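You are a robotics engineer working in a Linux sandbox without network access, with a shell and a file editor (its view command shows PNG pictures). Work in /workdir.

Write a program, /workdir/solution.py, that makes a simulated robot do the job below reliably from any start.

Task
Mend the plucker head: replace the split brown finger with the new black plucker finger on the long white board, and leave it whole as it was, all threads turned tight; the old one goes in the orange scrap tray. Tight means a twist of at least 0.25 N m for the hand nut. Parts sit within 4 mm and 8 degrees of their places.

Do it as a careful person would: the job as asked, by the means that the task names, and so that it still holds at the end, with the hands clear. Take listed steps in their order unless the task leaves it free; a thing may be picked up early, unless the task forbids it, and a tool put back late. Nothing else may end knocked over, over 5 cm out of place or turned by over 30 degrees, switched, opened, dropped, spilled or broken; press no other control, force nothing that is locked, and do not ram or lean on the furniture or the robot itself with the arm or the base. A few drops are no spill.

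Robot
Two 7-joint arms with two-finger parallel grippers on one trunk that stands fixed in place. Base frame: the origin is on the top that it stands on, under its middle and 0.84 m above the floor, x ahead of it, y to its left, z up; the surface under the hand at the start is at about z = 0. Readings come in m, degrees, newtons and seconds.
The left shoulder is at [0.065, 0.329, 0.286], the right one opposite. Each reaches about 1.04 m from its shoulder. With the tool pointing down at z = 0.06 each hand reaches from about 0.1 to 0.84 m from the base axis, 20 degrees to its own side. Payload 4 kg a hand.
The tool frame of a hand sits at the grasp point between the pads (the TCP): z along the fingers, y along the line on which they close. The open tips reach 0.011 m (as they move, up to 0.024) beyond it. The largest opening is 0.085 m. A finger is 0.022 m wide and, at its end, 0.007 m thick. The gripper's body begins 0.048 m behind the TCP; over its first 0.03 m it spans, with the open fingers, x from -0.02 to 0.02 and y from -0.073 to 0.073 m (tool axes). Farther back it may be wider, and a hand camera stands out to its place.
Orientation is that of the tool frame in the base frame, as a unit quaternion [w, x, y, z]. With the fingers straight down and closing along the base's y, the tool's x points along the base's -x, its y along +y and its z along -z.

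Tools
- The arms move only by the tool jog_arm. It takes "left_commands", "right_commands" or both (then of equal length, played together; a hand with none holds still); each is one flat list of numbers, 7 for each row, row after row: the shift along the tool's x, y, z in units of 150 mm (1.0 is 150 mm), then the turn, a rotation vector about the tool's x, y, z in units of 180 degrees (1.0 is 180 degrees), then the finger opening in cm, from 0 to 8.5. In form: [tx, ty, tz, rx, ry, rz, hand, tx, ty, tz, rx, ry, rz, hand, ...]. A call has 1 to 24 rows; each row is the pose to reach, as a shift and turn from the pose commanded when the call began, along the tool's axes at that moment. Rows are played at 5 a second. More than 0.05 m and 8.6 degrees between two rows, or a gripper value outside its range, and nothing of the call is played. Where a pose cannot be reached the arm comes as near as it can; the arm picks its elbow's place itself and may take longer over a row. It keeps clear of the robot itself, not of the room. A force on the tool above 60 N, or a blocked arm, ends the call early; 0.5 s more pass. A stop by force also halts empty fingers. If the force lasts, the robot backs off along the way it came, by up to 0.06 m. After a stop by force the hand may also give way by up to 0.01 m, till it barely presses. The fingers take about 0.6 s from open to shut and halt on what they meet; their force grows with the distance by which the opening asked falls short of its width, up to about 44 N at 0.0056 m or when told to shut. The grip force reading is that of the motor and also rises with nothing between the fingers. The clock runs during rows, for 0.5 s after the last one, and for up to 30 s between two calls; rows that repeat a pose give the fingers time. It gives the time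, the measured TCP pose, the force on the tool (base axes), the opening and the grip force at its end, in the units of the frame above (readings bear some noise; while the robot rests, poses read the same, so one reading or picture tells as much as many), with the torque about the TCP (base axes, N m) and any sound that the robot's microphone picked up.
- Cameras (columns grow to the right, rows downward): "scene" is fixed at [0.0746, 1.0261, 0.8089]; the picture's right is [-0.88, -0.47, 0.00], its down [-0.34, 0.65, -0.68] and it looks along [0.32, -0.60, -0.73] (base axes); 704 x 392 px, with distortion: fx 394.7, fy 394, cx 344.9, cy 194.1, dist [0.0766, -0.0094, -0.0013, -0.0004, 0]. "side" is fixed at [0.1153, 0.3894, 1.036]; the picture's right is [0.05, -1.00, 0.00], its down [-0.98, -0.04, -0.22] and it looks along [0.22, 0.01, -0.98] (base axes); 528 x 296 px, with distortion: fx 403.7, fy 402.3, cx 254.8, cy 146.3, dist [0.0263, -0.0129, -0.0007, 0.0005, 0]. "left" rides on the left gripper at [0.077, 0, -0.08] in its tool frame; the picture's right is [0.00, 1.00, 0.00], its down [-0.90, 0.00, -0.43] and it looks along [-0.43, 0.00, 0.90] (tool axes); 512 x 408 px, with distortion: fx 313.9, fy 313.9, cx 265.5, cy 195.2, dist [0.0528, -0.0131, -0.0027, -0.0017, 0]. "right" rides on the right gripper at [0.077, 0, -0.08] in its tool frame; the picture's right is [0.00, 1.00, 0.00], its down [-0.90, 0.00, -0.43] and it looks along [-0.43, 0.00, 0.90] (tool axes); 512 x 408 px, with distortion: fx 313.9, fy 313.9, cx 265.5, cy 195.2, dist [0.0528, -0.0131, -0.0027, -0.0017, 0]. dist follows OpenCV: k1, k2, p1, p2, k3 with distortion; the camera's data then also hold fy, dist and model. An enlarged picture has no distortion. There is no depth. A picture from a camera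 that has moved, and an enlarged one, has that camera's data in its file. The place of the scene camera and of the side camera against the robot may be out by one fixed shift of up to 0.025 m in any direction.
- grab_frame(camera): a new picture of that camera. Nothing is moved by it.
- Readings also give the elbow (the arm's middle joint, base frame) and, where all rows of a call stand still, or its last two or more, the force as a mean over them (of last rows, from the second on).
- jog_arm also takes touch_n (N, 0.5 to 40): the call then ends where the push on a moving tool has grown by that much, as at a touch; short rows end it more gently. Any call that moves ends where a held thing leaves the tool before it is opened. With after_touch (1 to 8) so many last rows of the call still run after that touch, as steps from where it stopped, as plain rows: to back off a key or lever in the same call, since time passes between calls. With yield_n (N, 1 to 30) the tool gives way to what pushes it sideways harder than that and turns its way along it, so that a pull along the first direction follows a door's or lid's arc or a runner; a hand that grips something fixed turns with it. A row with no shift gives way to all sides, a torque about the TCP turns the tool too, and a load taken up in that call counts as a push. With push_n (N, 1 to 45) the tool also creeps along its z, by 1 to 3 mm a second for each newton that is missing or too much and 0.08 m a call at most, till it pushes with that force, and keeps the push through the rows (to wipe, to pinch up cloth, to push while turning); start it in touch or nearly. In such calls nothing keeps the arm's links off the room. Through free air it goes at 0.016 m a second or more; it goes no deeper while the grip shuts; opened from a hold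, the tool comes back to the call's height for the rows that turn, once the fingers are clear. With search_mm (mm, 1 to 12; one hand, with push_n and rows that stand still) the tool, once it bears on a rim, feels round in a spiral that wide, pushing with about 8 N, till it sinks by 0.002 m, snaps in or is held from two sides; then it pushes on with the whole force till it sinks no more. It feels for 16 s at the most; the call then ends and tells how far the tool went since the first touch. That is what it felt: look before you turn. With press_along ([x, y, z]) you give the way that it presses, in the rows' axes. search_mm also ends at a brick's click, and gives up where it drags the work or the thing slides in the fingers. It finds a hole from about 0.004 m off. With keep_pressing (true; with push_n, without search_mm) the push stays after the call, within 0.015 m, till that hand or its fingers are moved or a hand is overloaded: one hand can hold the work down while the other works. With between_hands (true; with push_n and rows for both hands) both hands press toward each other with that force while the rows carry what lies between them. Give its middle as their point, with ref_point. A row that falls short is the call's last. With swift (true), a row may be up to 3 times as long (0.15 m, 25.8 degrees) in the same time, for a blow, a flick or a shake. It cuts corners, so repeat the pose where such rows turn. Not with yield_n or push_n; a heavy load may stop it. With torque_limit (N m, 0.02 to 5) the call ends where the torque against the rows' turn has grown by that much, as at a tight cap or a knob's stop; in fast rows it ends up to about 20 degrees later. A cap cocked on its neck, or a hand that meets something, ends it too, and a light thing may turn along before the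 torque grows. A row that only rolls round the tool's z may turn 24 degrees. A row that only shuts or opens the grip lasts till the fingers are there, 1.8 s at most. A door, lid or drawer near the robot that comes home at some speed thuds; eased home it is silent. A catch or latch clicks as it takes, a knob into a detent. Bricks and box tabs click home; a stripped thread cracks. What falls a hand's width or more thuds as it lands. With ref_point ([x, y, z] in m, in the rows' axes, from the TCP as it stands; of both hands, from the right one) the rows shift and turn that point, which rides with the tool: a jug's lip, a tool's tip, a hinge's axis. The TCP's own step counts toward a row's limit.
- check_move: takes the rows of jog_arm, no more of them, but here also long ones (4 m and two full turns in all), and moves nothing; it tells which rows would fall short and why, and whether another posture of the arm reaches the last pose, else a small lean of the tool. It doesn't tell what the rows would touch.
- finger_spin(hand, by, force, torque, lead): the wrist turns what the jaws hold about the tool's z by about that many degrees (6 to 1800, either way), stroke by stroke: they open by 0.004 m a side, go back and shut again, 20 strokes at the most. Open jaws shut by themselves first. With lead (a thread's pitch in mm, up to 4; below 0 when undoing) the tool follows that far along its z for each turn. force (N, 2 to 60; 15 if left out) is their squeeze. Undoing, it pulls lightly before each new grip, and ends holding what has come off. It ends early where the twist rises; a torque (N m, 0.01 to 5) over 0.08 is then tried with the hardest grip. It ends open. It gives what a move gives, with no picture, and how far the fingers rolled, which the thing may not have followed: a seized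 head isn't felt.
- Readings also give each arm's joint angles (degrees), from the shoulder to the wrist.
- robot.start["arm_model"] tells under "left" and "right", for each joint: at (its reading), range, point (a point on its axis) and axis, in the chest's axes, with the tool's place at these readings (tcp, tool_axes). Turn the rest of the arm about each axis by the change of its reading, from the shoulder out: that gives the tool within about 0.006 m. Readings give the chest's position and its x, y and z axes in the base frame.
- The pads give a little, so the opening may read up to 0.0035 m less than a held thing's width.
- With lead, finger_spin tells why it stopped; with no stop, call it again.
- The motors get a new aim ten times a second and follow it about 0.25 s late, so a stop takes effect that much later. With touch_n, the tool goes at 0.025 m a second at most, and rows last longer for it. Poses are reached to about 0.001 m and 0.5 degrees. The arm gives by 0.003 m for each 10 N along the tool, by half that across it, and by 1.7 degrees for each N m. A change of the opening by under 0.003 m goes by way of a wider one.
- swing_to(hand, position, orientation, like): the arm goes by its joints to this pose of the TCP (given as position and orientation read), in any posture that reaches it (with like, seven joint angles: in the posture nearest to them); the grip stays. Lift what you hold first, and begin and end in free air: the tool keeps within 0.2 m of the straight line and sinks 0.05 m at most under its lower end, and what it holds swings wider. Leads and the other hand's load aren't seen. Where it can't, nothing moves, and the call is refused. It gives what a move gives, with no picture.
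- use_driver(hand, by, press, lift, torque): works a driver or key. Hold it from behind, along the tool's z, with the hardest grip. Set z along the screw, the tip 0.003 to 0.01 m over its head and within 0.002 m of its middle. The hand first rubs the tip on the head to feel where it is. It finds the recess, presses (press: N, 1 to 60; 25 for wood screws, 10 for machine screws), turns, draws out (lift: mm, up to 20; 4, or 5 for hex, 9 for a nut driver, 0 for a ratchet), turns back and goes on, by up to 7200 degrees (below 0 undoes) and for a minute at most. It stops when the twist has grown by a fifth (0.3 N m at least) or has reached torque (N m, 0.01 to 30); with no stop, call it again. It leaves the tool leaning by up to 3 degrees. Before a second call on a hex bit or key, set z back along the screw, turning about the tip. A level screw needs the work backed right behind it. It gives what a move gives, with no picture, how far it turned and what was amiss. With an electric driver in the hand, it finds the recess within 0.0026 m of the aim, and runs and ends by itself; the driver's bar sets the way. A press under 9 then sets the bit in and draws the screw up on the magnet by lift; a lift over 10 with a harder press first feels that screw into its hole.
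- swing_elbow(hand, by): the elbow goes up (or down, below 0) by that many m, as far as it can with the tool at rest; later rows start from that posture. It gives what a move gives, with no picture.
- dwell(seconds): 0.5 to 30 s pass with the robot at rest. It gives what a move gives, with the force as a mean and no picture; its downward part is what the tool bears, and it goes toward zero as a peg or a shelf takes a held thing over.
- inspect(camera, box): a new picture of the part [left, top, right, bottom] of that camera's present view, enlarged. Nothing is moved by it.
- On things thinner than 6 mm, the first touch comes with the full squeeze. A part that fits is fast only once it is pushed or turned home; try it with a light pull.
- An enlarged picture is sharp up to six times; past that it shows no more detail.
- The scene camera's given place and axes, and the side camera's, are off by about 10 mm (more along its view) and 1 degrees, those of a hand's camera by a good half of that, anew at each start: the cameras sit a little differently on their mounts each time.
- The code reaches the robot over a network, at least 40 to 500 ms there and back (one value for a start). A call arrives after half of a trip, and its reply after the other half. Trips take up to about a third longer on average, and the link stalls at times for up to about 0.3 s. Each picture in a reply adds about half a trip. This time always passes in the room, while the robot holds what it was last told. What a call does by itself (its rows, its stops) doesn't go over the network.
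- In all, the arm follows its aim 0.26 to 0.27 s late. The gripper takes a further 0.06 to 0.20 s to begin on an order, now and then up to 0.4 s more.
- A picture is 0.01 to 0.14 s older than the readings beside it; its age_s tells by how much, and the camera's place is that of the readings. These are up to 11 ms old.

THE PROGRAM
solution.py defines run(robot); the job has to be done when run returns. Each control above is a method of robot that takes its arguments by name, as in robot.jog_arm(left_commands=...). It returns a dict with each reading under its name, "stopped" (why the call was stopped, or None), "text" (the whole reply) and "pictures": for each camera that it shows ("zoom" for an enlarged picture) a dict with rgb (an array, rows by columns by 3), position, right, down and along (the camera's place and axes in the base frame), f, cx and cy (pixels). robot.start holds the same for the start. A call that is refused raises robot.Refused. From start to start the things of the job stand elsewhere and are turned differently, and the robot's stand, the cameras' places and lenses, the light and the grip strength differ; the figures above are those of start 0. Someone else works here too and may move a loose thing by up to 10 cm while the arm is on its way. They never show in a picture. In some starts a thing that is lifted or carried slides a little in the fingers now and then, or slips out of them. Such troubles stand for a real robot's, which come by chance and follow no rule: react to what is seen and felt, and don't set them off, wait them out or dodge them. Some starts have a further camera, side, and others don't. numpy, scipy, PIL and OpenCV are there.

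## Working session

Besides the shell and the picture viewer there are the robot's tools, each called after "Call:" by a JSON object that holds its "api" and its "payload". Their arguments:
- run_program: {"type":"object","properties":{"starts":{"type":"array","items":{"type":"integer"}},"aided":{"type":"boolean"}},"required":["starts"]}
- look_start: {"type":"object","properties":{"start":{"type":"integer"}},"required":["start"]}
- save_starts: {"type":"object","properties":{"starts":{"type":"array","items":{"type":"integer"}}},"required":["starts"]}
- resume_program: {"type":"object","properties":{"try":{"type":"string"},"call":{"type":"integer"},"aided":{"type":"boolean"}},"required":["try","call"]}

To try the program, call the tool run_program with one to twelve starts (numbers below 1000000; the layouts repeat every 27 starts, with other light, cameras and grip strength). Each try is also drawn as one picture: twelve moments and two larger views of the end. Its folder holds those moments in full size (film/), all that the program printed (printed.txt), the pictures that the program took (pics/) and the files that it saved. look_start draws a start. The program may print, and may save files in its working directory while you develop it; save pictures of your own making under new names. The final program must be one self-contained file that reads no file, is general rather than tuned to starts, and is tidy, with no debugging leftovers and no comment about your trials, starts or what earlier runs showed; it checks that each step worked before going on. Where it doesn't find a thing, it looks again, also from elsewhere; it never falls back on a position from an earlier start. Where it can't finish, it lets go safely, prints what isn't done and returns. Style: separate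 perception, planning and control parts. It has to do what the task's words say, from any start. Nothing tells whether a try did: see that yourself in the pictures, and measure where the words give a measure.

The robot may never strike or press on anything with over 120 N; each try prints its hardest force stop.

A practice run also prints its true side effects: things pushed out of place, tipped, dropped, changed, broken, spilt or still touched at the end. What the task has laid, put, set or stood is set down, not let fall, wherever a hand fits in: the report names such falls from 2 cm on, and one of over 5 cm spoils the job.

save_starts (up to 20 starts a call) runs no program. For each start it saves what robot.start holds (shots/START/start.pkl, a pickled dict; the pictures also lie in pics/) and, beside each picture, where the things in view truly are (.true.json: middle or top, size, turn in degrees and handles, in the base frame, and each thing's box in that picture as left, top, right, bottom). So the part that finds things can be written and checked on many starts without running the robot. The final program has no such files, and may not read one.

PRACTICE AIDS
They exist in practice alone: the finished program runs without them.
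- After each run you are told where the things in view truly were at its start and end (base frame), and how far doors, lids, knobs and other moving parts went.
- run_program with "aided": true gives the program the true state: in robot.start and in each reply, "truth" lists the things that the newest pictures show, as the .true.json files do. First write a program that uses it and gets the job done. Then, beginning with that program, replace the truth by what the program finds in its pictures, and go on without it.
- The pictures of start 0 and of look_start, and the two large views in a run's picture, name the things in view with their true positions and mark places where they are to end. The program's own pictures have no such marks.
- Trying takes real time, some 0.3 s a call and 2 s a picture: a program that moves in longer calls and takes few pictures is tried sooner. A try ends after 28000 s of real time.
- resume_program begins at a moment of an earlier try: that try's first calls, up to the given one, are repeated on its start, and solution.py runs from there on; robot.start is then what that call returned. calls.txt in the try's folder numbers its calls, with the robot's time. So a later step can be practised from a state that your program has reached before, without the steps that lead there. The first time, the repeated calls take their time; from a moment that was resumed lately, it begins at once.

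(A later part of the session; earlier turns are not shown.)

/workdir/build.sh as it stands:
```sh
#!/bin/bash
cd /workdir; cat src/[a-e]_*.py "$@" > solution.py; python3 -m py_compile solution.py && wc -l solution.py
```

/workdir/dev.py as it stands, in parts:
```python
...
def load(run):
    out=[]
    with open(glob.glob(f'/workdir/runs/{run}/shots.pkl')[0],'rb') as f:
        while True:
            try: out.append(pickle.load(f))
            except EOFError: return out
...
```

View /workdir/tmp/a.png

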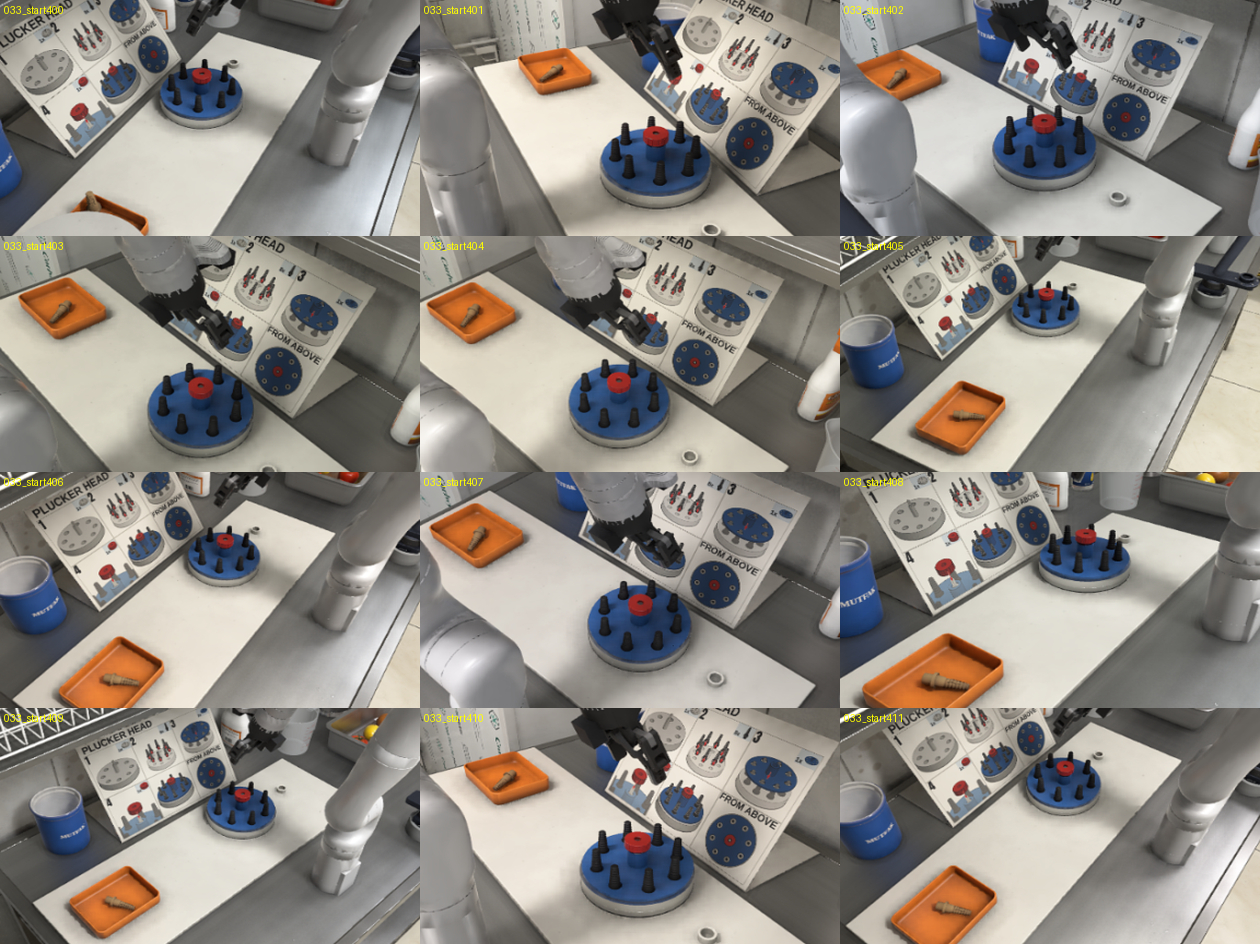

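Call:
{"api": "run_program", "payload": {"starts": [412,413,414,415,416,417,418,419,420,421,422,423]}}

```text
start 412: the program ran to its end; ended at 947 s after 304 calls; force stops 0; side effects: none; picture: runs/034_start412/film.png
truly, at the start (base frame, m): black plucker finger middle [0.396, 0.267, 0.064], turned -90.0 degrees; black plucker finger middle [0.433, 0.304, 0.064], turned -90.0 degrees; black plucker finger middle [0.433, 0.356, 0.064], turned -90.0 degrees; black plucker finger middle [0.396, 0.393, 0.064], turned -90.0 degrees; black plucker finger middle [0.344, 0.393, 0.064], turned -90.0 degrees; black plucker finger middle [0.229, 0.341, 0.049], turned -92.0 degrees; black plucker finger middle [0.307, 0.304, 0.064], turned -90.0 degrees; black plucker finger middle [0.344, 0.267, 0.064], turned -90.0 degrees; finger plate middle [0.37, 0.33, 0.069], turned -90.0 degrees; hand nut middle [0.37, 0.33, 0.1], turned -90.0 degrees; split brown finger middle [0.307, 0.356, 0.064], turned -90.0 degrees; plucker scrap top [0.34, 0.77, 0.018], turned -90.0 degrees; food box middle [0.58, 0.0, 0.52], turned -90.0 degrees; lid middle [0.58, 0.0, 0.549], turned -90.0 degrees; spray bottle trigger middle [0.613, 0.07, 0.225], turned to -0.0 degrees (shut 0.0, open 20.0); measuring jug middle [0.51, -0.07, 0.073], turned -90.0 degrees
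truly, at the end (base frame, m): black plucker finger middle [0.396, 0.267, 0.063], turned -90.0 degrees; black plucker finger middle [0.433, 0.304, 0.063], turned -90.0 degrees; black plucker finger middle [0.433, 0.357, 0.063], turned -90.0 degrees; black plucker finger middle [0.396, 0.393, 0.063], turned -90.0 degrees; black plucker finger middle [0.344, 0.393, 0.063], turned -90.0 degrees; black plucker finger middle [0.307, 0.357, 0.063], turned -41.0 degrees; black plucker finger middle [0.307, 0.304, 0.063], turned -90.0 degrees; black plucker finger middle [0.344, 0.267, 0.063], turned -90.0 degrees; finger plate middle [0.37, 0.331, 0.069], turned -90.0 degrees; hand nut middle [0.37, 0.33, 0.1], turned 52.0 degrees; split brown finger middle [0.328, 0.759, 0.029], turned -59.0 degrees; plucker scrap top [0.34, 0.77, 0.018], turned -90.0 degrees; plucker hub middle [0.37, 0.33, 0.061], turned -90.0 degrees; long white board middle [0.33, 0.47, 0.014], turned -90.0 degrees; plucker head leaflet middle [0.605, 0.42, 0.133], turned -90.0 degrees; steel pan middle [0.32, -0.27, 0.05], turned -90.0 degrees
truly, parts that move: spray bottle trigger turns from 0 (shut) to 20 (open) degrees: -0 at the start, -0 to -0 on the way, -0 at the end
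Putting the hand nut aside.
Putting the finger plate aside.
Putting the split finger in its place.
Putting the new finger in its place.
Putting the finger plate in its place.
Putting the hand nut in its place.
The plucker head is mended.

start 413: the program ran to its end; ended at 1000 s after 354 calls; force stops 0; side effects: none; picture: runs/034_start413/film.png
truly, at the start (base frame, m): black plucker finger middle [0.396, 0.267, 0.064], turned -90.0 degrees; black plucker finger middle [0.433, 0.304, 0.064], turned -90.0 degrees; black plucker finger middle [0.433, 0.356, 0.064], turned -90.0 degrees; black plucker finger middle [0.396, 0.393, 0.064], turned -90.0 degrees; black plucker finger middle [0.344, 0.393, 0.064], turned -90.0 degrees; black plucker finger middle [0.42, 0.096, 0.049], turned -18.0 degrees; black plucker finger middle [0.307, 0.304, 0.064], turned -90.0 degrees; black plucker finger middle [0.344, 0.267, 0.064], turned -90.0 degrees; finger plate middle [0.37, 0.33, 0.069], turned -90.0 degrees; hand nut middle [0.37, 0.33, 0.1], turned -90.0 degrees; split brown finger middle [0.307, 0.356, 0.064], turned -90.0 degrees; plucker scrap top [0.34, 0.77, 0.018], turned -90.0 degrees; spray bottle trigger middle [0.613, 0.07, 0.225], turned to -0.0 degrees (shut 0.0, open 20.0); measuring jug middle [0.51, -0.07, 0.073], turned -90.0 degrees; lid middle [0.66, -0.1, 0.228], turned -90.0 degrees; spice jar middle [0.58, 0.27, 0.54], turned -90.0 degrees
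truly, at the end (base frame, m): black plucker finger middle [0.396, 0.267, 0.063], turned -90.0 degrees; black plucker finger middle [0.433, 0.304, 0.063], turned -90.0 degrees; black plucker finger middle [0.433, 0.356, 0.063], turned -90.0 degrees; black plucker finger middle [0.396, 0.393, 0.063], turned -90.0 degrees; black plucker finger middle [0.344, 0.393, 0.063], turned -90.0 degrees; black plucker finger middle [0.308, 0.356, 0.063], turned 143.0 degrees; black plucker finger middle [0.307, 0.304, 0.063], turned -90.0 degrees; black plucker finger middle [0.344, 0.267, 0.063], turned -90.0 degrees; finger plate middle [0.369, 0.331, 0.069], turned -89.0 degrees; hand nut middle [0.37, 0.33, 0.1], turned 53.0 degrees; split brown finger middle [0.328, 0.764, 0.029], turned -60.0 degrees; plucker scrap top [0.34, 0.771, 0.018], turned -90.0 degrees; plucker hub middle [0.37, 0.33, 0.061], turned -90.0 degrees; long white board middle [0.33, 0.47, 0.014], turned -90.0 degrees; plucker head leaflet middle [0.596, 0.426, 0.133], turned -91.0 degrees; steel pan middle [0.32, -0.27, 0.05], turned -90.0 degrees
truly, parts that move: spray bottle trigger turns from 0 (shut) to 20 (open) degrees: -0 at the start, -0 to -0 on the way, -0 at the end
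Putting the hand nut aside.
Putting the finger plate aside.
Putting the split finger in its place.
Putting the new finger in its place.
Putting the finger plate in its place.
Setback: the finger plate is not where it was.
Putting the finger plate in its place.
Putting the hand nut in its place.
The plucker head is mended.

start 414: the program ran to its end; ended at 827 s after 292 calls; force stops 0; side effects: none; picture: runs/034_start414/film.png
truly, at the start (base frame, m): black plucker finger middle [0.396, 0.267, 0.064], turned -90.0 degrees; black plucker finger middle [0.433, 0.304, 0.064], turned -90.0 degrees; black plucker finger middle [0.433, 0.356, 0.064], turned -90.0 degrees; black plucker finger middle [0.396, 0.393, 0.064], turned -90.0 degrees; black plucker finger middle [0.344, 0.393, 0.064], turned -90.0 degrees; black plucker finger middle [0.286, 0.132, 0.049], turned -159.0 degrees; black plucker finger middle [0.307, 0.304, 0.064], turned -90.0 degrees; black plucker finger middle [0.344, 0.267, 0.064], turned -90.0 degrees; finger plate middle [0.37, 0.33, 0.069], turned -90.0 degrees; hand nut middle [0.37, 0.33, 0.1], turned -90.0 degrees; split brown finger middle [0.307, 0.356, 0.064], turned -90.0 degrees; plucker scrap top [0.34, 0.77, 0.018], turned -90.0 degrees; measuring jug middle [0.51, -0.07, 0.073], turned -90.0 degrees; spray bottle middle [0.65, 0.07, 0.135], turned 0.0 degrees; tomato middle [0.36, -0.19, 0.03], turned 40.0 degrees; plucker hub middle [0.37, 0.33, 0.061], turned -90.0 degrees
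truly, at the end (base frame, m): black plucker finger middle [0.396, 0.267, 0.063], turned -90.0 degrees; black plucker finger middle [0.433, 0.304, 0.063], turned -90.0 degrees; black plucker finger middle [0.433, 0.356, 0.063], turned -90.0 degrees; black plucker finger middle [0.396, 0.393, 0.063], turned -90.0 degrees; black plucker finger middle [0.344, 0.393, 0.063], turned -90.0 degrees; black plucker finger middle [0.307, 0.356, 0.063], turned -111.0 degrees; black plucker finger middle [0.307, 0.304, 0.063], turned -90.0 degrees; black plucker finger middle [0.344, 0.267, 0.063], turned -90.0 degrees; finger plate middle [0.37, 0.33, 0.069], turned -90.0 degrees; hand nut middle [0.37, 0.33, 0.1], turned 68.0 degrees; split brown finger middle [0.331, 0.762, 0.029], turned -59.0 degrees; plucker scrap top [0.342, 0.771, 0.018], turned -90.0 degrees; plucker hub middle [0.37, 0.33, 0.061], turned -90.0 degrees; long white board middle [0.33, 0.47, 0.014], turned -90.0 degrees; steel pan middle [0.32, -0.27, 0.05], turned -90.0 degrees; plucker head leaflet middle [0.602, 0.415, 0.133], turned -89.0 degrees
Putting the hand nut aside.
Putting the finger plate aside.
Putting the split finger in its place.
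Putting the new finger in its place.
Putting the finger plate in its place.
Putting the hand nut in its place.
The plucker head is mended.

start 415: the program ran to its end; ended at 893 s after 328 calls; force stops 0; side effects: none; picture: runs/034_start415/film.png
truly, at the start (base frame, m): black plucker finger middle [0.396, 0.267, 0.064], turned -90.0 degrees; black plucker finger middle [0.433, 0.304, 0.064], turned -90.0 degrees; black plucker finger middle [0.433, 0.356, 0.064], turned -90.0 degrees; black plucker finger middle [0.396, 0.393, 0.064], turned -90.0 degrees; black plucker finger middle [0.344, 0.393, 0.064], turned -90.0 degrees; black plucker finger middle [0.432, 0.136, 0.049], turned -125.0 degrees; black plucker finger middle [0.307, 0.304, 0.064], turned -90.0 degrees; black plucker finger middle [0.344, 0.267, 0.064], turned -90.0 degrees; finger plate middle [0.37, 0.33, 0.069], turned -90.0 degrees; hand nut middle [0.37, 0.33, 0.1], turned -90.0 degrees; split brown finger middle [0.307, 0.356, 0.064], turned -90.0 degrees; plucker scrap top [0.34, 0.77, 0.018], turned -90.0 degrees; long white board middle [0.33, 0.47, 0.014], turned -90.0 degrees; spray bottle trigger middle [0.613, 0.07, 0.225], turned to -0.0 degrees (shut 0.0, open 20.0); plucker hub middle [0.37, 0.33, 0.061], turned -90.0 degrees; plucker head leaflet middle [0.6, 0.398, 0.133], turned -88.0 degrees
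truly, at the end (base frame, m): black plucker finger middle [0.396, 0.267, 0.063], turned -90.0 degrees; black plucker finger middle [0.433, 0.303, 0.064], turned -91.0 degrees; black plucker finger middle [0.433, 0.356, 0.063], turned -90.0 degrees; black plucker finger middle [0.396, 0.392, 0.063], turned -89.0 degrees; black plucker finger middle [0.344, 0.393, 0.063], turned -90.0 degrees; black plucker finger middle [0.307, 0.356, 0.063], turned 52.0 degrees; black plucker finger middle [0.307, 0.305, 0.063], turned -90.0 degrees; black plucker finger middle [0.344, 0.268, 0.063], turned -90.0 degrees; finger plate middle [0.37, 0.33, 0.069], turned -91.0 degrees; hand nut middle [0.37, 0.33, 0.1], turned 52.0 degrees; split brown finger middle [0.33, 0.763, 0.029], turned -59.0 degrees; plucker scrap top [0.34, 0.77, 0.018], turned -90.0 degrees; plucker hub middle [0.37, 0.33, 0.061], turned -90.0 degrees; long white board middle [0.33, 0.47, 0.014], turned -90.0 degrees; plucker head leaflet middle [0.6, 0.398, 0.133], turned -88.0 degrees; steel pan middle [0.32, -0.27, 0.05], turned -90.0 degrees
truly, parts that move: spray bottle trigger turns from 0 (shut) to 20 (open) degrees: -0 at the start, -0 to -0 on the way, -0 at the end
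Putting the hand nut aside.
Putting the finger plate aside.
Putting the split finger in its place.
Putting the new finger in its place.
Putting the finger plate in its place.
Putting the hand nut in its place.
The plucker head is mended.

start 416: the program ran to its end; ended at 469 s after 228 calls; force stops 0; side effects: none; picture: runs/034_start416/film.png
truly, at the start (base frame, m): black plucker finger middle [0.396, 0.267, 0.064], turned -90.0 degrees; black plucker finger middle [0.433, 0.304, 0.064], turned -90.0 degrees; black plucker finger middle [0.433, 0.356, 0.064], turned -90.0 degrees; black plucker finger middle [0.396, 0.393, 0.064], turned -90.0 degrees; black plucker finger middle [0.344, 0.393, 0.064], turned -90.0 degrees; black plucker finger middle [0.537, 0.167, 0.01], turned -99.0 degrees; black plucker finger middle [0.307, 0.304, 0.064], turned -90.0 degrees; black plucker finger middle [0.344, 0.267, 0.064], turned -90.0 degrees; finger plate middle [0.37, 0.33, 0.069], turned -90.0 degrees; hand nut middle [0.37, 0.33, 0.1], turned -90.0 degrees; split brown finger middle [0.307, 0.356, 0.064], turned -90.0 degrees; plucker scrap top [0.34, 0.77, 0.018], turned -90.0 degrees; spray bottle trigger middle [0.613, 0.07, 0.225], turned to -0.0 degrees (shut 0.0, open 20.0); spice jar middle [0.58, 0.37, 0.54], turned -90.0 degrees; measuring jug middle [0.51, -0.07, 0.073], turned -90.0 degrees; lid middle [0.58, 0.37, 0.585], turned -90.0 degrees
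truly, at the end (base frame, m): black plucker finger middle [0.396, 0.267, 0.064], turned -90.0 degrees; black plucker finger middle [0.433, 0.304, 0.064], turned -90.0 degrees; black plucker finger middle [0.433, 0.356, 0.064], turned -90.0 degrees; black plucker finger middle [0.396, 0.393, 0.064], turned -90.0 degrees; black plucker finger middle [0.344, 0.393, 0.064], turned -90.0 degrees; black plucker finger middle [0.309, 0.214, 0.025], turned -18.0 degrees; black plucker finger middle [0.307, 0.304, 0.064], turned -90.0 degrees; black plucker finger middle [0.344, 0.267, 0.064], turned -90.0 degrees; finger plate middle [0.37, 0.33, 0.069], turned -90.0 degrees; hand nut middle [0.37, 0.33, 0.1], turned -90.0 degrees; split brown finger middle [0.307, 0.356, 0.064], turned -90.0 degrees; plucker scrap top [0.34, 0.77, 0.018], turned -90.0 degrees; plucker hub middle [0.37, 0.33, 0.061], turned -90.0 degrees; long white board middle [0.33, 0.47, 0.014], turned -90.0 degrees; steel pan middle [0.32, -0.27, 0.05], turned -90.0 degrees; tomato middle [0.27, -0.27, 0.029], turned 80.0 degrees
truly, parts that move: spray bottle trigger turns from 0 (shut) to 20 (open) degrees: -0 at the start, -0 to -0 on the way, -0 at the end
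Putting the new finger aside.
Putting the new finger aside.
Setback: jog_arm was refused: row 1 steps farther than a row can; nothing moved.
Setback: jog_arm was refused: row 1 steps farther than a row can; nothing moved.
Setback: jog_arm was refused: row 1 steps farther than a row can; nothing moved.
Setback: jog_arm was refused: row 1 steps farther than a row can; nothing moved.
Putting the new finger aside.
Setback: the jaws did not close on the new finger as they should.
Putting the new finger aside.
Setback: the new finger slipped out of the jaws.
Not done: the split finger is not in the tray; the new finger is not fitted.

start 417: the program ran to its end; ended at 904 s after 301 calls; force stops 0; side effects: none; picture: runs/034_start417/film.png
truly, at the start (base frame, m): black plucker finger middle [0.396, 0.267, 0.064], turned -90.0 degrees; black plucker finger middle [0.433, 0.304, 0.064], turned -90.0 degrees; black plucker finger middle [0.433, 0.356, 0.064], turned -90.0 degrees; black plucker finger middle [0.396, 0.393, 0.064], turned -90.0 degrees; black plucker finger middle [0.344, 0.393, 0.064], turned -90.0 degrees; black plucker finger middle [0.451, 0.172, 0.049], turned -131.0 degrees; black plucker finger middle [0.307, 0.304, 0.064], turned -90.0 degrees; black plucker finger middle [0.344, 0.267, 0.064], turned -90.0 degrees; finger plate middle [0.37, 0.33, 0.069], turned -90.0 degrees; hand nut middle [0.37, 0.33, 0.1], turned -90.0 degrees; split brown finger middle [0.307, 0.356, 0.064], turned -90.0 degrees; plucker scrap top [0.34, 0.77, 0.018], turned -90.0 degrees; food box middle [0.58, 0.0, 0.52], turned -90.0 degrees; spray bottle trigger middle [0.613, 0.07, 0.225], turned to -0.0 degrees (shut 0.0, open 20.0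); spice jar middle [0.58, 0.37, 0.54], turned -90.0 degrees; measuring jug middle [0.51, -0.07, 0.073], turned -90.0 degrees
truly, at the end (base frame, m): black plucker finger middle [0.396, 0.267, 0.063], turned -90.0 degrees; black plucker finger middle [0.433, 0.304, 0.063], turned -90.0 degrees; black plucker finger middle [0.433, 0.356, 0.063], turned -90.0 degrees; black plucker finger middle [0.396, 0.393, 0.063], turned -90.0 degrees; black plucker finger middle [0.344, 0.393, 0.063], turned -90.0 degrees; black plucker finger middle [0.307, 0.356, 0.063], turned 90.0 degrees; black plucker finger middle [0.307, 0.304, 0.063], turned -90.0 degrees; black plucker finger middle [0.344, 0.267, 0.063], turned -90.0 degrees; finger plate middle [0.369, 0.331, 0.069], turned -90.0 degrees; hand nut middle [0.37, 0.33, 0.1], turned -128.0 degrees; split brown finger middle [0.331, 0.761, 0.029], turned -59.0 degrees; plucker scrap top [0.34, 0.77, 0.018], turned -90.0 degrees; plucker hub middle [0.37, 0.33, 0.061], turned -90.0 degrees; long white board middle [0.33, 0.47, 0.014], turned -90.0 degrees; plucker head leaflet middle [0.599, 0.434, 0.133], turned -91.0 degrees; steel pan middle [0.32, -0.27, 0.05], turned -90.0 degrees
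truly, parts that move: spray bottle trigger turns from 0 (shut) to 20 (open) degrees: -0 at the start, -0 to -0 on the way, -0 at the end
Putting the hand nut aside.
Putting the finger plate aside.
Putting the split finger in its place.
Putting the new finger in its place.
Putting the finger plate in its place.
Putting the hand nut in its place.
The plucker head is mended.

start 418: the program ran to its end; ended at 850 s after 320 calls; force stops 0; side effects: none; picture: runs/034_start418/film.png
truly, at the start (base frame, m): black plucker finger middle [0.396, 0.267, 0.064], turned -90.0 degrees; black plucker finger middle [0.433, 0.304, 0.064], turned -90.0 degrees; black plucker finger middle [0.433, 0.356, 0.064], turned -90.0 degrees; black plucker finger middle [0.396, 0.393, 0.064], turned -90.0 degrees; black plucker finger middle [0.344, 0.393, 0.064], turned -90.0 degrees; black plucker finger middle [0.299, 0.165, 0.049], turned 98.0 degrees; black plucker finger middle [0.307, 0.304, 0.064], turned -90.0 degrees; black plucker finger middle [0.344, 0.267, 0.064], turned -90.0 degrees; finger plate middle [0.37, 0.33, 0.069], turned -90.0 degrees; hand nut middle [0.37, 0.33, 0.1], turned -90.0 degrees; split brown finger middle [0.307, 0.356, 0.064], turned -90.0 degrees; plucker scrap top [0.34, 0.77, 0.018], turned -90.0 degrees; spray bottle trigger middle [0.613, 0.07, 0.225], turned to -0.0 degrees (shut 0.0, open 20.0); measuring jug middle [0.51, -0.07, 0.073], turned -90.0 degrees; spice jar middle [0.58, 0.37, 0.54], turned -90.0 degrees; food box middle [0.58, 0.0, 0.52], turned -90.0 degrees
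truly, at the end (base frame, m): black plucker finger middle [0.396, 0.267, 0.063], turned -90.0 degrees; black plucker finger middle [0.432, 0.304, 0.063], turned -90.0 degrees; black plucker finger middle [0.433, 0.356, 0.063], turned -90.0 degrees; black plucker finger middle [0.396, 0.393, 0.063], turned -90.0 degrees; black plucker finger middle [0.344, 0.393, 0.063], turned -90.0 degrees; black plucker finger middle [0.307, 0.355, 0.063], turned 135.0 degrees; black plucker finger middle [0.307, 0.304, 0.063], turned -90.0 degrees; black plucker finger middle [0.344, 0.267, 0.063], turned -90.0 degrees; finger plate middle [0.37, 0.33, 0.069], turned -90.0 degrees; hand nut middle [0.37, 0.33, 0.1], turned 50.0 degrees; split brown finger middle [0.334, 0.755, 0.029], turned -58.0 degrees; plucker scrap top [0.34, 0.77, 0.018], turned -90.0 degrees; plucker hub middle [0.37, 0.33, 0.061], turned -90.0 degrees; long white board middle [0.33, 0.47, 0.014], turned -90.0 degrees; steel pan middle [0.32, -0.27, 0.05], turned -90.0 degrees; tomato middle [0.27, -0.27, 0.029], turned 80.0 degrees
truly, parts that move: spray bottle trigger turns from 0 (shut) to 20 (open) degrees: -0 at the start, -0 to -0 on the way, -0 at the end
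Putting the hand nut aside.
Putting the finger plate aside.
Putting the split finger in its place.
Putting the new finger in its place.
Putting the finger plate in its place.
Putting the hand nut in its place.
The plucker head is mended.

start 419: the program ran to its end; ended at 938 s after 301 calls; force stops 0; side effects: none; picture: runs/034_start419/film.png
truly, at the start (base frame, m): black plucker finger middle [0.396, 0.267, 0.064], turned -90.0 degrees; black plucker finger middle [0.433, 0.304, 0.064], turned -90.0 degrees; black plucker finger middle [0.433, 0.356, 0.064], turned -90.0 degrees; black plucker finger middle [0.396, 0.393, 0.064], turned -90.0 degrees; black plucker finger middle [0.344, 0.393, 0.064], turned -90.0 degrees; black plucker finger middle [0.451, 0.205, 0.049], turned -117.0 degrees; black plucker finger middle [0.307, 0.304, 0.064], turned -90.0 degrees; black plucker finger middle [0.344, 0.267, 0.064], turned -90.0 degrees; finger plate middle [0.37, 0.33, 0.069], turned -90.0 degrees; hand nut middle [0.37, 0.33, 0.1], turned -90.0 degrees; split brown finger middle [0.307, 0.356, 0.064], turned -90.0 degrees; plucker scrap top [0.34, 0.77, 0.018], turned -90.0 degrees; measuring jug middle [0.51, -0.07, 0.073], turned -90.0 degrees; spice jar middle [0.58, 0.37, 0.54], turned -90.0 degrees; spice jar middle [0.58, 0.27, 0.54], turned -90.0 degrees; lid middle [0.58, 0.37, 0.585], turned -90.0 degrees
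truly, at the end (base frame, m): black plucker finger middle [0.396, 0.267, 0.063], turned -90.0 degrees; black plucker finger middle [0.433, 0.304, 0.063], turned -90.0 degrees; black plucker finger middle [0.433, 0.356, 0.063], turned -90.0 degrees; black plucker finger middle [0.396, 0.393, 0.063], turned -90.0 degrees; black plucker finger middle [0.344, 0.393, 0.063], turned -90.0 degrees; black plucker finger middle [0.308, 0.356, 0.063], turned 104.0 degrees; black plucker finger middle [0.307, 0.304, 0.063], turned -90.0 degrees; black plucker finger middle [0.344, 0.267, 0.063], turned -90.0 degrees; finger plate middle [0.37, 0.331, 0.069], turned -90.0 degrees; hand nut middle [0.37, 0.33, 0.1], turned 31.0 degrees; split brown finger middle [0.331, 0.763, 0.029], turned -60.0 degrees; plucker scrap top [0.341, 0.771, 0.018], turned -90.0 degrees; plucker hub middle [0.37, 0.33, 0.061], turned -90.0 degrees; long white board middle [0.33, 0.47, 0.014], turned -90.0 degrees; steel pan middle [0.32, -0.27, 0.05], turned -90.0 degrees; tomato middle [0.27, -0.27, 0.029], turned 80.0 degrees
Putting the hand nut aside.
Putting the finger plate aside.
Putting the split finger in its place.
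Putting the new finger in its place.
Putting the finger plate in its place.
Putting the hand nut in its place.
The plucker head is mended.

start 420: the program ran to its end; ended at 849 s after 291 calls; force stops 0; side effects: none; picture: runs/034_start420/film.png
truly, at the start (base frame, m): black plucker finger middle [0.396, 0.267, 0.064], turned -90.0 degrees; black plucker finger middle [0.433, 0.304, 0.064], turned -90.0 degrees; black plucker finger middle [0.433, 0.356, 0.064], turned -90.0 degrees; black plucker finger middle [0.396, 0.393, 0.064], turned -90.0 degrees; black plucker finger middle [0.344, 0.393, 0.064], turned -90.0 degrees; black plucker finger middle [0.228, 0.343, 0.049], turned -11.0 degrees; black plucker finger middle [0.307, 0.304, 0.064], turned -90.0 degrees; black plucker finger middle [0.344, 0.267, 0.064], turned -90.0 degrees; finger plate middle [0.37, 0.33, 0.069], turned -90.0 degrees; hand nut middle [0.37, 0.33, 0.1], turned -90.0 degrees; split brown finger middle [0.307, 0.356, 0.064], turned -90.0 degrees; plucker scrap top [0.34, 0.77, 0.018], turned -90.0 degrees; measuring jug middle [0.51, -0.07, 0.073], turned -90.0 degrees; orange scrap tray middle [0.34, 0.77, 0.032], turned -90.0 degrees; food box middle [0.58, 0.0, 0.52], turned -90.0 degrees; spray bottle middle [0.65, 0.07, 0.135], turned 0.0 degrees
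truly, at the end (base frame, m): black plucker finger middle [0.396, 0.267, 0.063], turned -90.0 degrees; black plucker finger middle [0.433, 0.304, 0.063], turned -90.0 degrees; black plucker finger middle [0.433, 0.356, 0.063], turned -90.0 degrees; black plucker finger middle [0.396, 0.393, 0.063], turned -90.0 degrees; black plucker finger middle [0.344, 0.393, 0.063], turned -90.0 degrees; black plucker finger middle [0.307, 0.357, 0.063], turned 41.0 degrees; black plucker finger middle [0.307, 0.304, 0.063], turned -90.0 degrees; black plucker finger middle [0.344, 0.267, 0.063], turned -90.0 degrees; finger plate middle [0.37, 0.331, 0.069], turned -90.0 degrees; hand nut middle [0.37, 0.33, 0.1], turned 58.0 degrees; split brown finger middle [0.332, 0.758, 0.029], turned -59.0 degrees; plucker scrap top [0.34, 0.77, 0.018], turned -90.0 degrees; plucker hub middle [0.37, 0.33, 0.061], turned -90.0 degrees; long white board middle [0.33, 0.47, 0.014], turned -90.0 degrees; steel pan middle [0.32, -0.27, 0.05], turned -90.0 degrees; tomato middle [0.27, -0.27, 0.029], turned 80.0 degrees
Putting the hand nut aside.
Putting the finger plate aside.
Putting the split finger in its place.
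Putting the new finger in its place.
Putting the finger plate in its place.
Putting the hand nut in its place.
The plucker head is mended.

start 421: the program ran to its end; ended at 819 s after 294 calls; force stops 0; side effects: none; picture: runs/034_start421/film.png
truly, at the start (base frame, m): black plucker finger middle [0.396, 0.267, 0.064], turned -90.0 degrees; black plucker finger middle [0.433, 0.304, 0.064], turned -90.0 degrees; black plucker finger middle [0.433, 0.356, 0.064], turned -90.0 degrees; black plucker finger middle [0.396, 0.393, 0.064], turned -90.0 degrees; black plucker finger middle [0.344, 0.393, 0.064], turned -90.0 degrees; black plucker finger middle [0.425, 0.19, 0.049], turned 164.0 degrees; black plucker finger middle [0.307, 0.304, 0.064], turned -90.0 degrees; black plucker finger middle [0.344, 0.267, 0.064], turned -90.0 degrees; finger plate middle [0.37, 0.33, 0.069], turned -90.0 degrees; hand nut middle [0.37, 0.33, 0.1], turned -90.0 degrees; split brown finger middle [0.307, 0.356, 0.064], turned -90.0 degrees; plucker scrap top [0.34, 0.77, 0.018], turned -90.0 degrees; spray bottle trigger middle [0.613, 0.07, 0.225], turned to -0.0 degrees (shut 0.0, open 20.0); measuring jug middle [0.51, -0.07, 0.073], turned -90.0 degrees; food box middle [0.58, 0.0, 0.52], turned -90.0 degrees; lid middle [0.58, 0.0, 0.549], turned -90.0 degrees
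truly, at the end (base frame, m): black plucker finger middle [0.396, 0.267, 0.063], turned -90.0 degrees; black plucker finger middle [0.433, 0.303, 0.063], turned -90.0 degrees; black plucker finger middle [0.433, 0.356, 0.063], turned -90.0 degrees; black plucker finger middle [0.396, 0.392, 0.063], turned -90.0 degrees; black plucker finger middle [0.344, 0.393, 0.063], turned -90.0 degrees; black plucker finger middle [0.308, 0.356, 0.063], turned -38.0 degrees; black plucker finger middle [0.307, 0.304, 0.063], turned -90.0 degrees; black plucker finger middle [0.344, 0.267, 0.063], turned -90.0 degrees; finger plate middle [0.37, 0.329, 0.069], turned -90.0 degrees; hand nut middle [0.37, 0.33, 0.1], turned 36.0 degrees; split brown finger middle [0.331, 0.754, 0.029], turned -58.0 degrees; plucker scrap top [0.34, 0.77, 0.018], turned -90.0 degrees; plucker hub middle [0.37, 0.33, 0.061], turned -90.0 degrees; long white board middle [0.33, 0.47, 0.014], turned -90.0 degrees; plucker head leaflet middle [0.603, 0.386, 0.133], turned -89.0 degrees; steel pan middle [0.32, -0.27, 0.05], turned -90.0 degrees
truly, parts that move: spray bottle trigger turns from 0 (shut) to 20 (open) degrees: -0 at the start, -0 to -0 on the way, -0 at the end
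Putting the hand nut aside.
Putting the finger plate aside.
Putting the split finger in its place.
Putting the new finger in its place.
Putting the finger plate in its place.
Putting the hand nut in its place.
The plucker head is mended.

start 422: the program ran to its end; ended at 934 s after 312 calls; force stops 0; side effects: none; picture: runs/034_start422/film.png
truly, at the start (base frame, m): black plucker finger middle [0.396, 0.267, 0.064], turned -90.0 degrees; black plucker finger middle [0.433, 0.304, 0.064], turned -90.0 degrees; black plucker finger middle [0.433, 0.356, 0.064], turned -90.0 degrees; black plucker finger middle [0.396, 0.393, 0.064], turned -90.0 degrees; black plucker finger middle [0.344, 0.393, 0.064], turned -90.0 degrees; black plucker finger middle [0.455, 0.112, 0.049], turned -154.0 degrees; black plucker finger middle [0.307, 0.304, 0.064], turned -90.0 degrees; black plucker finger middle [0.344, 0.267, 0.064], turned -90.0 degrees; finger plate middle [0.37, 0.33, 0.069], turned -90.0 degrees; hand nut middle [0.37, 0.33, 0.1], turned -90.0 degrees; split brown finger middle [0.307, 0.356, 0.064], turned -90.0 degrees; plucker scrap top [0.34, 0.77, 0.018], turned -90.0 degrees; spray bottle trigger middle [0.613, 0.07, 0.225], turned to -0.0 degrees (shut 0.0, open 20.0); food box middle [0.58, 0.0, 0.52], turned -90.0 degrees; lid middle [0.58, 0.0, 0.549], turned -90.0 degrees; measuring jug middle [0.51, -0.07, 0.073], turned -90.0 degrees
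truly, at the end (base frame, m): black plucker finger middle [0.396, 0.267, 0.063], turned -90.0 degrees; black plucker finger middle [0.433, 0.304, 0.063], turned -90.0 degrees; black plucker finger middle [0.433, 0.356, 0.063], turned -90.0 degrees; black plucker finger middle [0.396, 0.393, 0.063], turned -90.0 degrees; black plucker finger middle [0.344, 0.393, 0.063], turned -90.0 degrees; black plucker finger middle [0.308, 0.356, 0.063], turned 66.0 degrees; black plucker finger middle [0.307, 0.304, 0.063], turned -90.0 degrees; black plucker finger middle [0.344, 0.267, 0.063], turned -90.0 degrees; finger plate middle [0.37, 0.329, 0.069], turned -90.0 degrees; hand nut middle [0.37, 0.33, 0.1], turned 17.0 degrees; split brown finger middle [0.328, 0.762, 0.029], turned -59.0 degrees; plucker scrap top [0.34, 0.77, 0.018], turned -90.0 degrees; plucker hub middle [0.37, 0.33, 0.061], turned -90.0 degrees; long white board middle [0.33, 0.47, 0.014], turned -90.0 degrees; plucker head leaflet middle [0.6, 0.437, 0.133], turned -89.0 degrees; steel pan middle [0.32, -0.27, 0.05], turned -90.0 degrees
truly, parts that move: spray bottle trigger turns from 0 (shut) to 20 (open) degrees: -0 at the start, -0 to -0 on the way, -0 at the end
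Putting the hand nut aside.
Putting the finger plate aside.
Putting the split finger in its place.
Putting the new finger in its place.
Putting the finger plate in its place.
Putting the hand nut in its place.
The plucker head is mended.

start 423: the program ran to its end; ended at 1080 s after 391 calls; force stops 0; side effects: none; picture: runs/034_start423/film.png
truly, at the start (base frame, m): black plucker finger middle [0.396, 0.267, 0.064], turned -90.0 degrees; black plucker finger middle [0.433, 0.304, 0.064], turned -90.0 degrees; black plucker finger middle [0.433, 0.356, 0.064], turned -90.0 degrees; black plucker finger middle [0.396, 0.393, 0.064], turned -90.0 degrees; black plucker finger middle [0.344, 0.393, 0.064], turned -90.0 degrees; black plucker finger middle [0.538, 0.183, 0.011], turned -159.0 degrees; black plucker finger middle [0.307, 0.304, 0.064], turned -90.0 degrees; black plucker finger middle [0.344, 0.267, 0.064], turned -90.0 degrees; finger plate middle [0.37, 0.33, 0.069], turned -90.0 degrees; hand nut middle [0.37, 0.33, 0.1], turned -90.0 degrees; split brown finger middle [0.307, 0.356, 0.064], turned -90.0 degrees; plucker scrap top [0.34, 0.77, 0.018], turned -90.0 degrees; spray bottle trigger middle [0.613, 0.07, 0.225], turned to -0.0 degrees (shut 0.0, open 20.0); spice jar middle [0.58, 0.37, 0.54], turned -90.0 degrees; measuring jug middle [0.51, -0.07, 0.073], turned -90.0 degrees; lid middle [0.58, 0.37, 0.585], turned -90.0 degrees
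truly, at the end (base frame, m): black plucker finger middle [0.396, 0.267, 0.063], turned -90.0 degrees; black plucker finger middle [0.433, 0.304, 0.063], turned -90.0 degrees; black plucker finger middle [0.433, 0.356, 0.063], turned -90.0 degrees; black plucker finger middle [0.396, 0.393, 0.063], turned -90.0 degrees; black plucker finger middle [0.344, 0.393, 0.063], turned -90.0 degrees; black plucker finger middle [0.307, 0.356, 0.063], turned 165.0 degrees; black plucker finger middle [0.307, 0.304, 0.063], turned -90.0 degrees; black plucker finger middle [0.344, 0.267, 0.063], turned -90.0 degrees; finger plate middle [0.371, 0.33, 0.069], turned -90.0 degrees; hand nut middle [0.37, 0.33, 0.1], turned 55.0 degrees; split brown finger middle [0.333, 0.758, 0.029], turned -60.0 degrees; plucker scrap top [0.341, 0.771, 0.018], turned -90.0 degrees; plucker hub middle [0.37, 0.33, 0.061], turned -90.0 degrees; long white board middle [0.33, 0.47, 0.014], turned -90.0 degrees; steel pan middle [0.32, -0.27, 0.05], turned -90.0 degrees; tomato middle [0.27, -0.27, 0.029], turned 80.0 degrees
truly, parts that move: spray bottle trigger turns from 0 (shut) to 20 (open) degrees: -0 at the start, -0 to -0 on the way, -0 at the end
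Putting the new finger aside.
Putting the new finger aside.
Putting the hand nut aside.
Putting the finger plate aside.
Putting the split finger in its place.
Putting the new finger in its place.
Putting the finger plate in its place.
Putting the hand nut in its place.
The plucker head is mended.
```

```bash
cd /workdir && cat runs/034_start416/calls.txt | awk '{printf "%s:%s:%s ", $1,$2,substr($4,1,5)} END{print ""}' | fold -w 200; ls runs/034_start416/pics | wc -l; ls runs/034_start416/pics | tail -5; cat runs/034_start416/printed.txt
```

```text
1:2.9:jog_a 2:4.2:jog_a 3:7.9:swing 4:11.6:swing 5:15.2:swing 6:17.3:jog_a 7:17.7:grab_ 8:20.1:jog_a 9:20.5:grab_ 10:22.8:jog_a 11:23.2:grab_ 12:26.1:jog_a 13:26.5:grab_ 14:31.2:jog_a 15:31.6:grab_ 16
:34.2:jog_a 17:34.6:grab_ 18:37.1:jog_a 19:37.5:grab_ 20:40.1:jog_a 21:40.5:grab_ 22:43.0:jog_a 23:43.4:grab_ 24:61.8:jog_a 25:62.2:grab_ 26:64.0:jog_a 27:64.3:grab_ 28:68.1:jog_a 29:68.5:grab_ 30:70.
3:jog_a 31:70.6:grab_ 32:81.8:jog_a 33:82.9:jog_a 34:84.5:jog_a 35:87.7:swing 36:91.2:swing 37:96.7:jog_a 38:97.8:jog_a 39:98.2:grab_ 40:101.3:jog_a 41:102.6:jog_a 42:103.9:jog_a 43:105.3:jog_a 44:105
.7:grab_ 45:107.7:jog_a 46:109.4:jog_a 47:111.9:swing 48:114.3:swing 49:116.8:swing 50:119.2:swing 51:122.3:jog_a 52:122.7:grab_ 53:124.1:jog_a 54:125.2:jog_a 55:129.6:jog_a 56:131.4:jog_a 57:132.7:jo
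g_a 58:134.0:jog_a 59:135.5:jog_a 60:138.9:swing 61:140.6:jog_a 62:142.7:jog_a 63:143.1:grab_ 64:145.4:jog_a 65:145.8:grab_ 66:148.2:jog_a 67:148.5:grab_ 68:151.5:jog_a 69:151.9:grab_ 70:155.6:swing 7
1:158.9:swing 72:160.4:jog_a 73:160.7:grab_ 74:162.7:jog_a 75:163.1:grab_ 76:166.2:jog_a 77:166.6:grab_ 78:168.3:jog_a 79:168.7:grab_ 80:172.1:jog_a 81:172.5:grab_ 82:174.5:jog_a 83:174.8:grab_ 84:179
.3:jog_a 85:183.6:jog_a 86:184.0:grab_ 87:187.1:jog_a 88:188.2:jog_a 89:189.5:jog_a 90:190.8:jog_a 91:191.9:jog_a 92:192.3:grab_ 93:194.9:jog_a 94:198.8:jog_a 95:200.3:jog_a 96:200.7:grab_ 97:202.1:jo
g_a 98:203.2:jog_a 99:204.7:jog_a 100:206.5:jog_a 101:207.6:jog_a 102:208.0:grab_ 103:216.1:jog_a 104:217.2:jog_a 105:218.3:jog_a 106:220.6:jog_a 107:222.5:jog_a 108:223.6:jog_a 109:223.9:grab_ 110:23
3.2:jog_a 111:234.9:jog_a 112:236.0:jog_a 113:237.2:jog_a 114:241.7:jog_a 115:242.8:jog_a 116:244.6:jog_a 117:245.7:jog_a 118:246.1:grab_ 119:254.5:jog_a 120:256.2:jog_a 121:257.3:jog_a 122:258.6:jog_
a 123:264.3:jog_a 124:266.4:jog_a 125:268.2:jog_a 126:269.4:jog_a 127:269.7:grab_ 128:278.8:jog_a 129:280.2:jog_a 130:282.1:jog_a 131:283.2:jog_a 132:284.5:jog_a 133:290.2:jog_a 134:295.0:jog_a 135:29
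6.3:jog_a 136:297.6:jog_a 137:298.9:jog_a 138:300.0:jog_a 139:301.5:jog_a 140:305.8:jog_a 141:308.8:swing 142:311.5:swing 143:314.4:swing 144:316.0:jog_a 145:318.2:jog_a 146:318.5:grab_ 147:320.9:jog_
a 148:321.3:grab_ 149:323.6:jog_a 150:324.0:grab_ 151:327.0:jog_a 152:327.4:grab_ 153:331.0:swing 154:334.3:swing 155:335.9:jog_a 156:336.3:grab_ 157:338.4:jog_a 158:338.8:grab_ 159:342.8:jog_a 160:34
3.2:grab_ 161:345.7:jog_a 162:346.1:grab_ 163:349.9:jog_a 164:350.3:grab_ 165:352.1:jog_a 166:352.5:grab_ 167:366.1:jog_a 168:369.2:jog_a 169:370.5:jog_a 170:371.6:jog_a 171:371.9:grab_ 172:376.1:jog_
a 173:377.2:jog_a 174:378.3:jog_a 175:379.4:jog_a 176:380.9:jog_a 177:382.6:jog_a 178:384.1:jog_a 179:385.6:jog_a 180:389.0:swing 181:392.4:swing 182:394.1:jog_a 183:396.2:jog_a 184:396.6:grab_ 185:39
9.0:jog_a 186:399.4:grab_ 187:401.7:jog_a 188:402.1:grab_ 189:405.1:jog_a 190:405.4:grab_ 191:409.3:swing 192:412.5:swing 193:414.1:jog_a 194:414.4:grab_ 195:416.4:jog_a 196:416.8:grab_ 197:420.2:jog_
a 198:420.6:grab_ 199:422.4:jog_a 200:422.7:grab_ 201:426.6:jog_a 202:427.0:grab_ 203:429.1:jog_a 204:429.5:grab_ 205:440.7:jog_a 206:441.8:jog_a 207:446.1:jog_a 208:447.4:jog_a 209:448.5:jog_a 210:44
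8.8:grab_ 211:452.8:jog_a 212:453.9:jog_a 213:455.3:jog_a 214:456.7:jog_a 215:458.9:jog_a 216:460.4:jog_a 217:462.1:jog_a 218:465.6:swing 219:469.1:swing 
118
247_left.png
249_left.json
249_left.png
256_left.json
256_left.png
Putting the new finger aside.
Putting the new finger aside.
Setback: jog_arm was refused: row 1 steps farther than a row can; nothing moved.
Setback: jog_arm was refused: row 1 steps farther than a row can; nothing moved.
Setback: jog_arm was refused: row 1 steps farther than a row can; nothing moved.
Setback: jog_arm was refused: row 1 steps farther than a row can; nothing moved.
Putting the new finger aside.
Setback: the jaws did not close on the new finger as they should.
Putting the new finger aside.
Setback: the new finger slipped out of the jaws.
Not done: the split finger is not in the tray; the new finger is not fitted.
```

View /workdir/runs/034_start416/film.png

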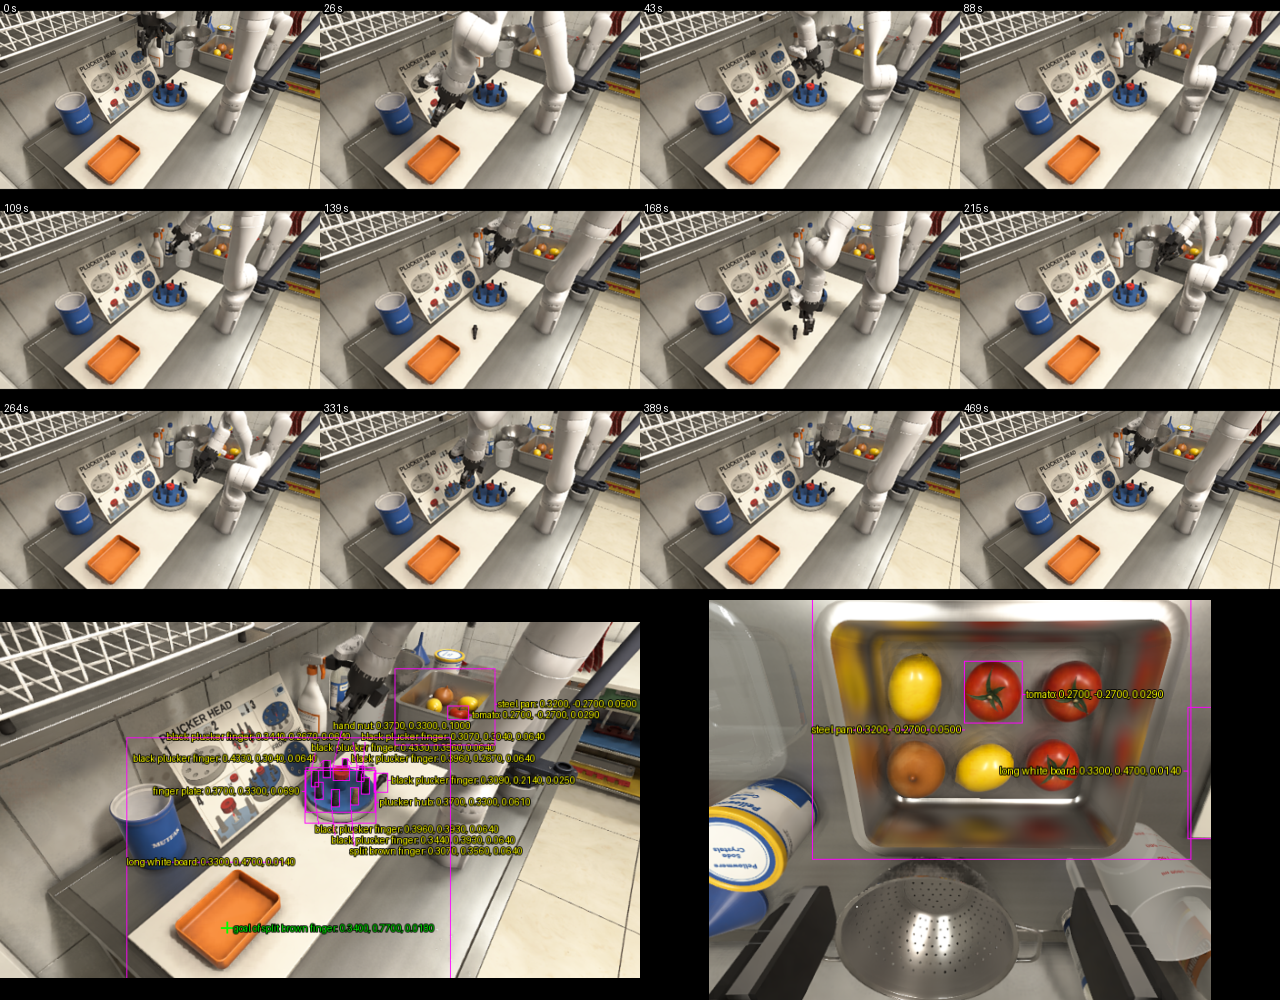

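```bash
cd /workdir && ./build.sh suffix.py && python3 - <<'E'
import json,glob,numpy as np
for f in sorted(glob.glob('runs/034_start416/pics/*left.json'))[18:36]:
    j=json.load(open(f)); print(f[-14:], np.round(j['position'],3), np.round(j['along'],2), np.round(j['right'],2))
E
```

```text
1751 solution.py
/083_left.json [0.352 0.329 0.355] [-0.03 -0.   -1.  ] [-0.01 -1.    0.  ]
/086_left.json [0.351 0.531 0.358] [-0.03  0.   -1.  ] [ 0.23 -0.97 -0.01]
/088_left.json [0.354 0.739 0.356] [-0.02 -0.01 -1.  ] [ 0.36 -0.93 -0.  ]
/093_left.json [0.417 0.264 0.306] [-0.3   0.01 -0.95] [-0.02 -1.   -0.  ]
/095_left.json [0.42  0.391 0.305] [-0.3  -0.   -0.95] [-0.02 -1.    0.01]
/097_left.json [0.356 0.563 0.225] [-0.21 -0.21 -0.95] [ 0.71 -0.7  -0.  ]
/100_left.json [0.28  0.634 0.225] [-0.21 -0.21 -0.95] [ 0.71 -0.7  -0.  ]
/102_left.json [0.359 0.562 0.224] [-0.21 -0.21 -0.95] [ 0.71 -0.7  -0.  ]
/104_left.json [0.284 0.635 0.223] [-0.21 -0.21 -0.95] [ 0.71 -0.7  -0.  ]
/108_left.json [0.268 0.608 0.189] [ 0.25 -0.39 -0.89] [-0.84 -0.55  0.  ]
/115_left.json [0.268 0.608 0.191] [ 0.25 -0.39 -0.89] [-0.84 -0.55  0.  ]
/120_left.json [0.248 0.07  0.209] [ 0.36  0.87 -0.33] [-0.92  0.39  0.  ]
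/127_left.json [0.25 0.07 0.21] [ 0.36  0.87 -0.34] [-0.92  0.39 -0.  ]
/137_left.json [0.251 0.07  0.204] [ 0.35  0.86 -0.38] [-0.93  0.37 -0.02]
/150_left.json [0.254 0.074 0.187] [ 0.32  0.82 -0.47] [-0.94  0.33 -0.07]
/162_left.json [0.26  0.079 0.154] [ 0.28  0.75 -0.59] [-0.96  0.27 -0.11]
/186_left.json [0.35  0.125 0.355] [-0.02  0.   -1.  ] [-0.24 -0.97  0.  ]
/188_left.json [0.352 0.33  0.356] [-0.03  0.   -1.  ] [-0.02 -1.   -0.  ]
```

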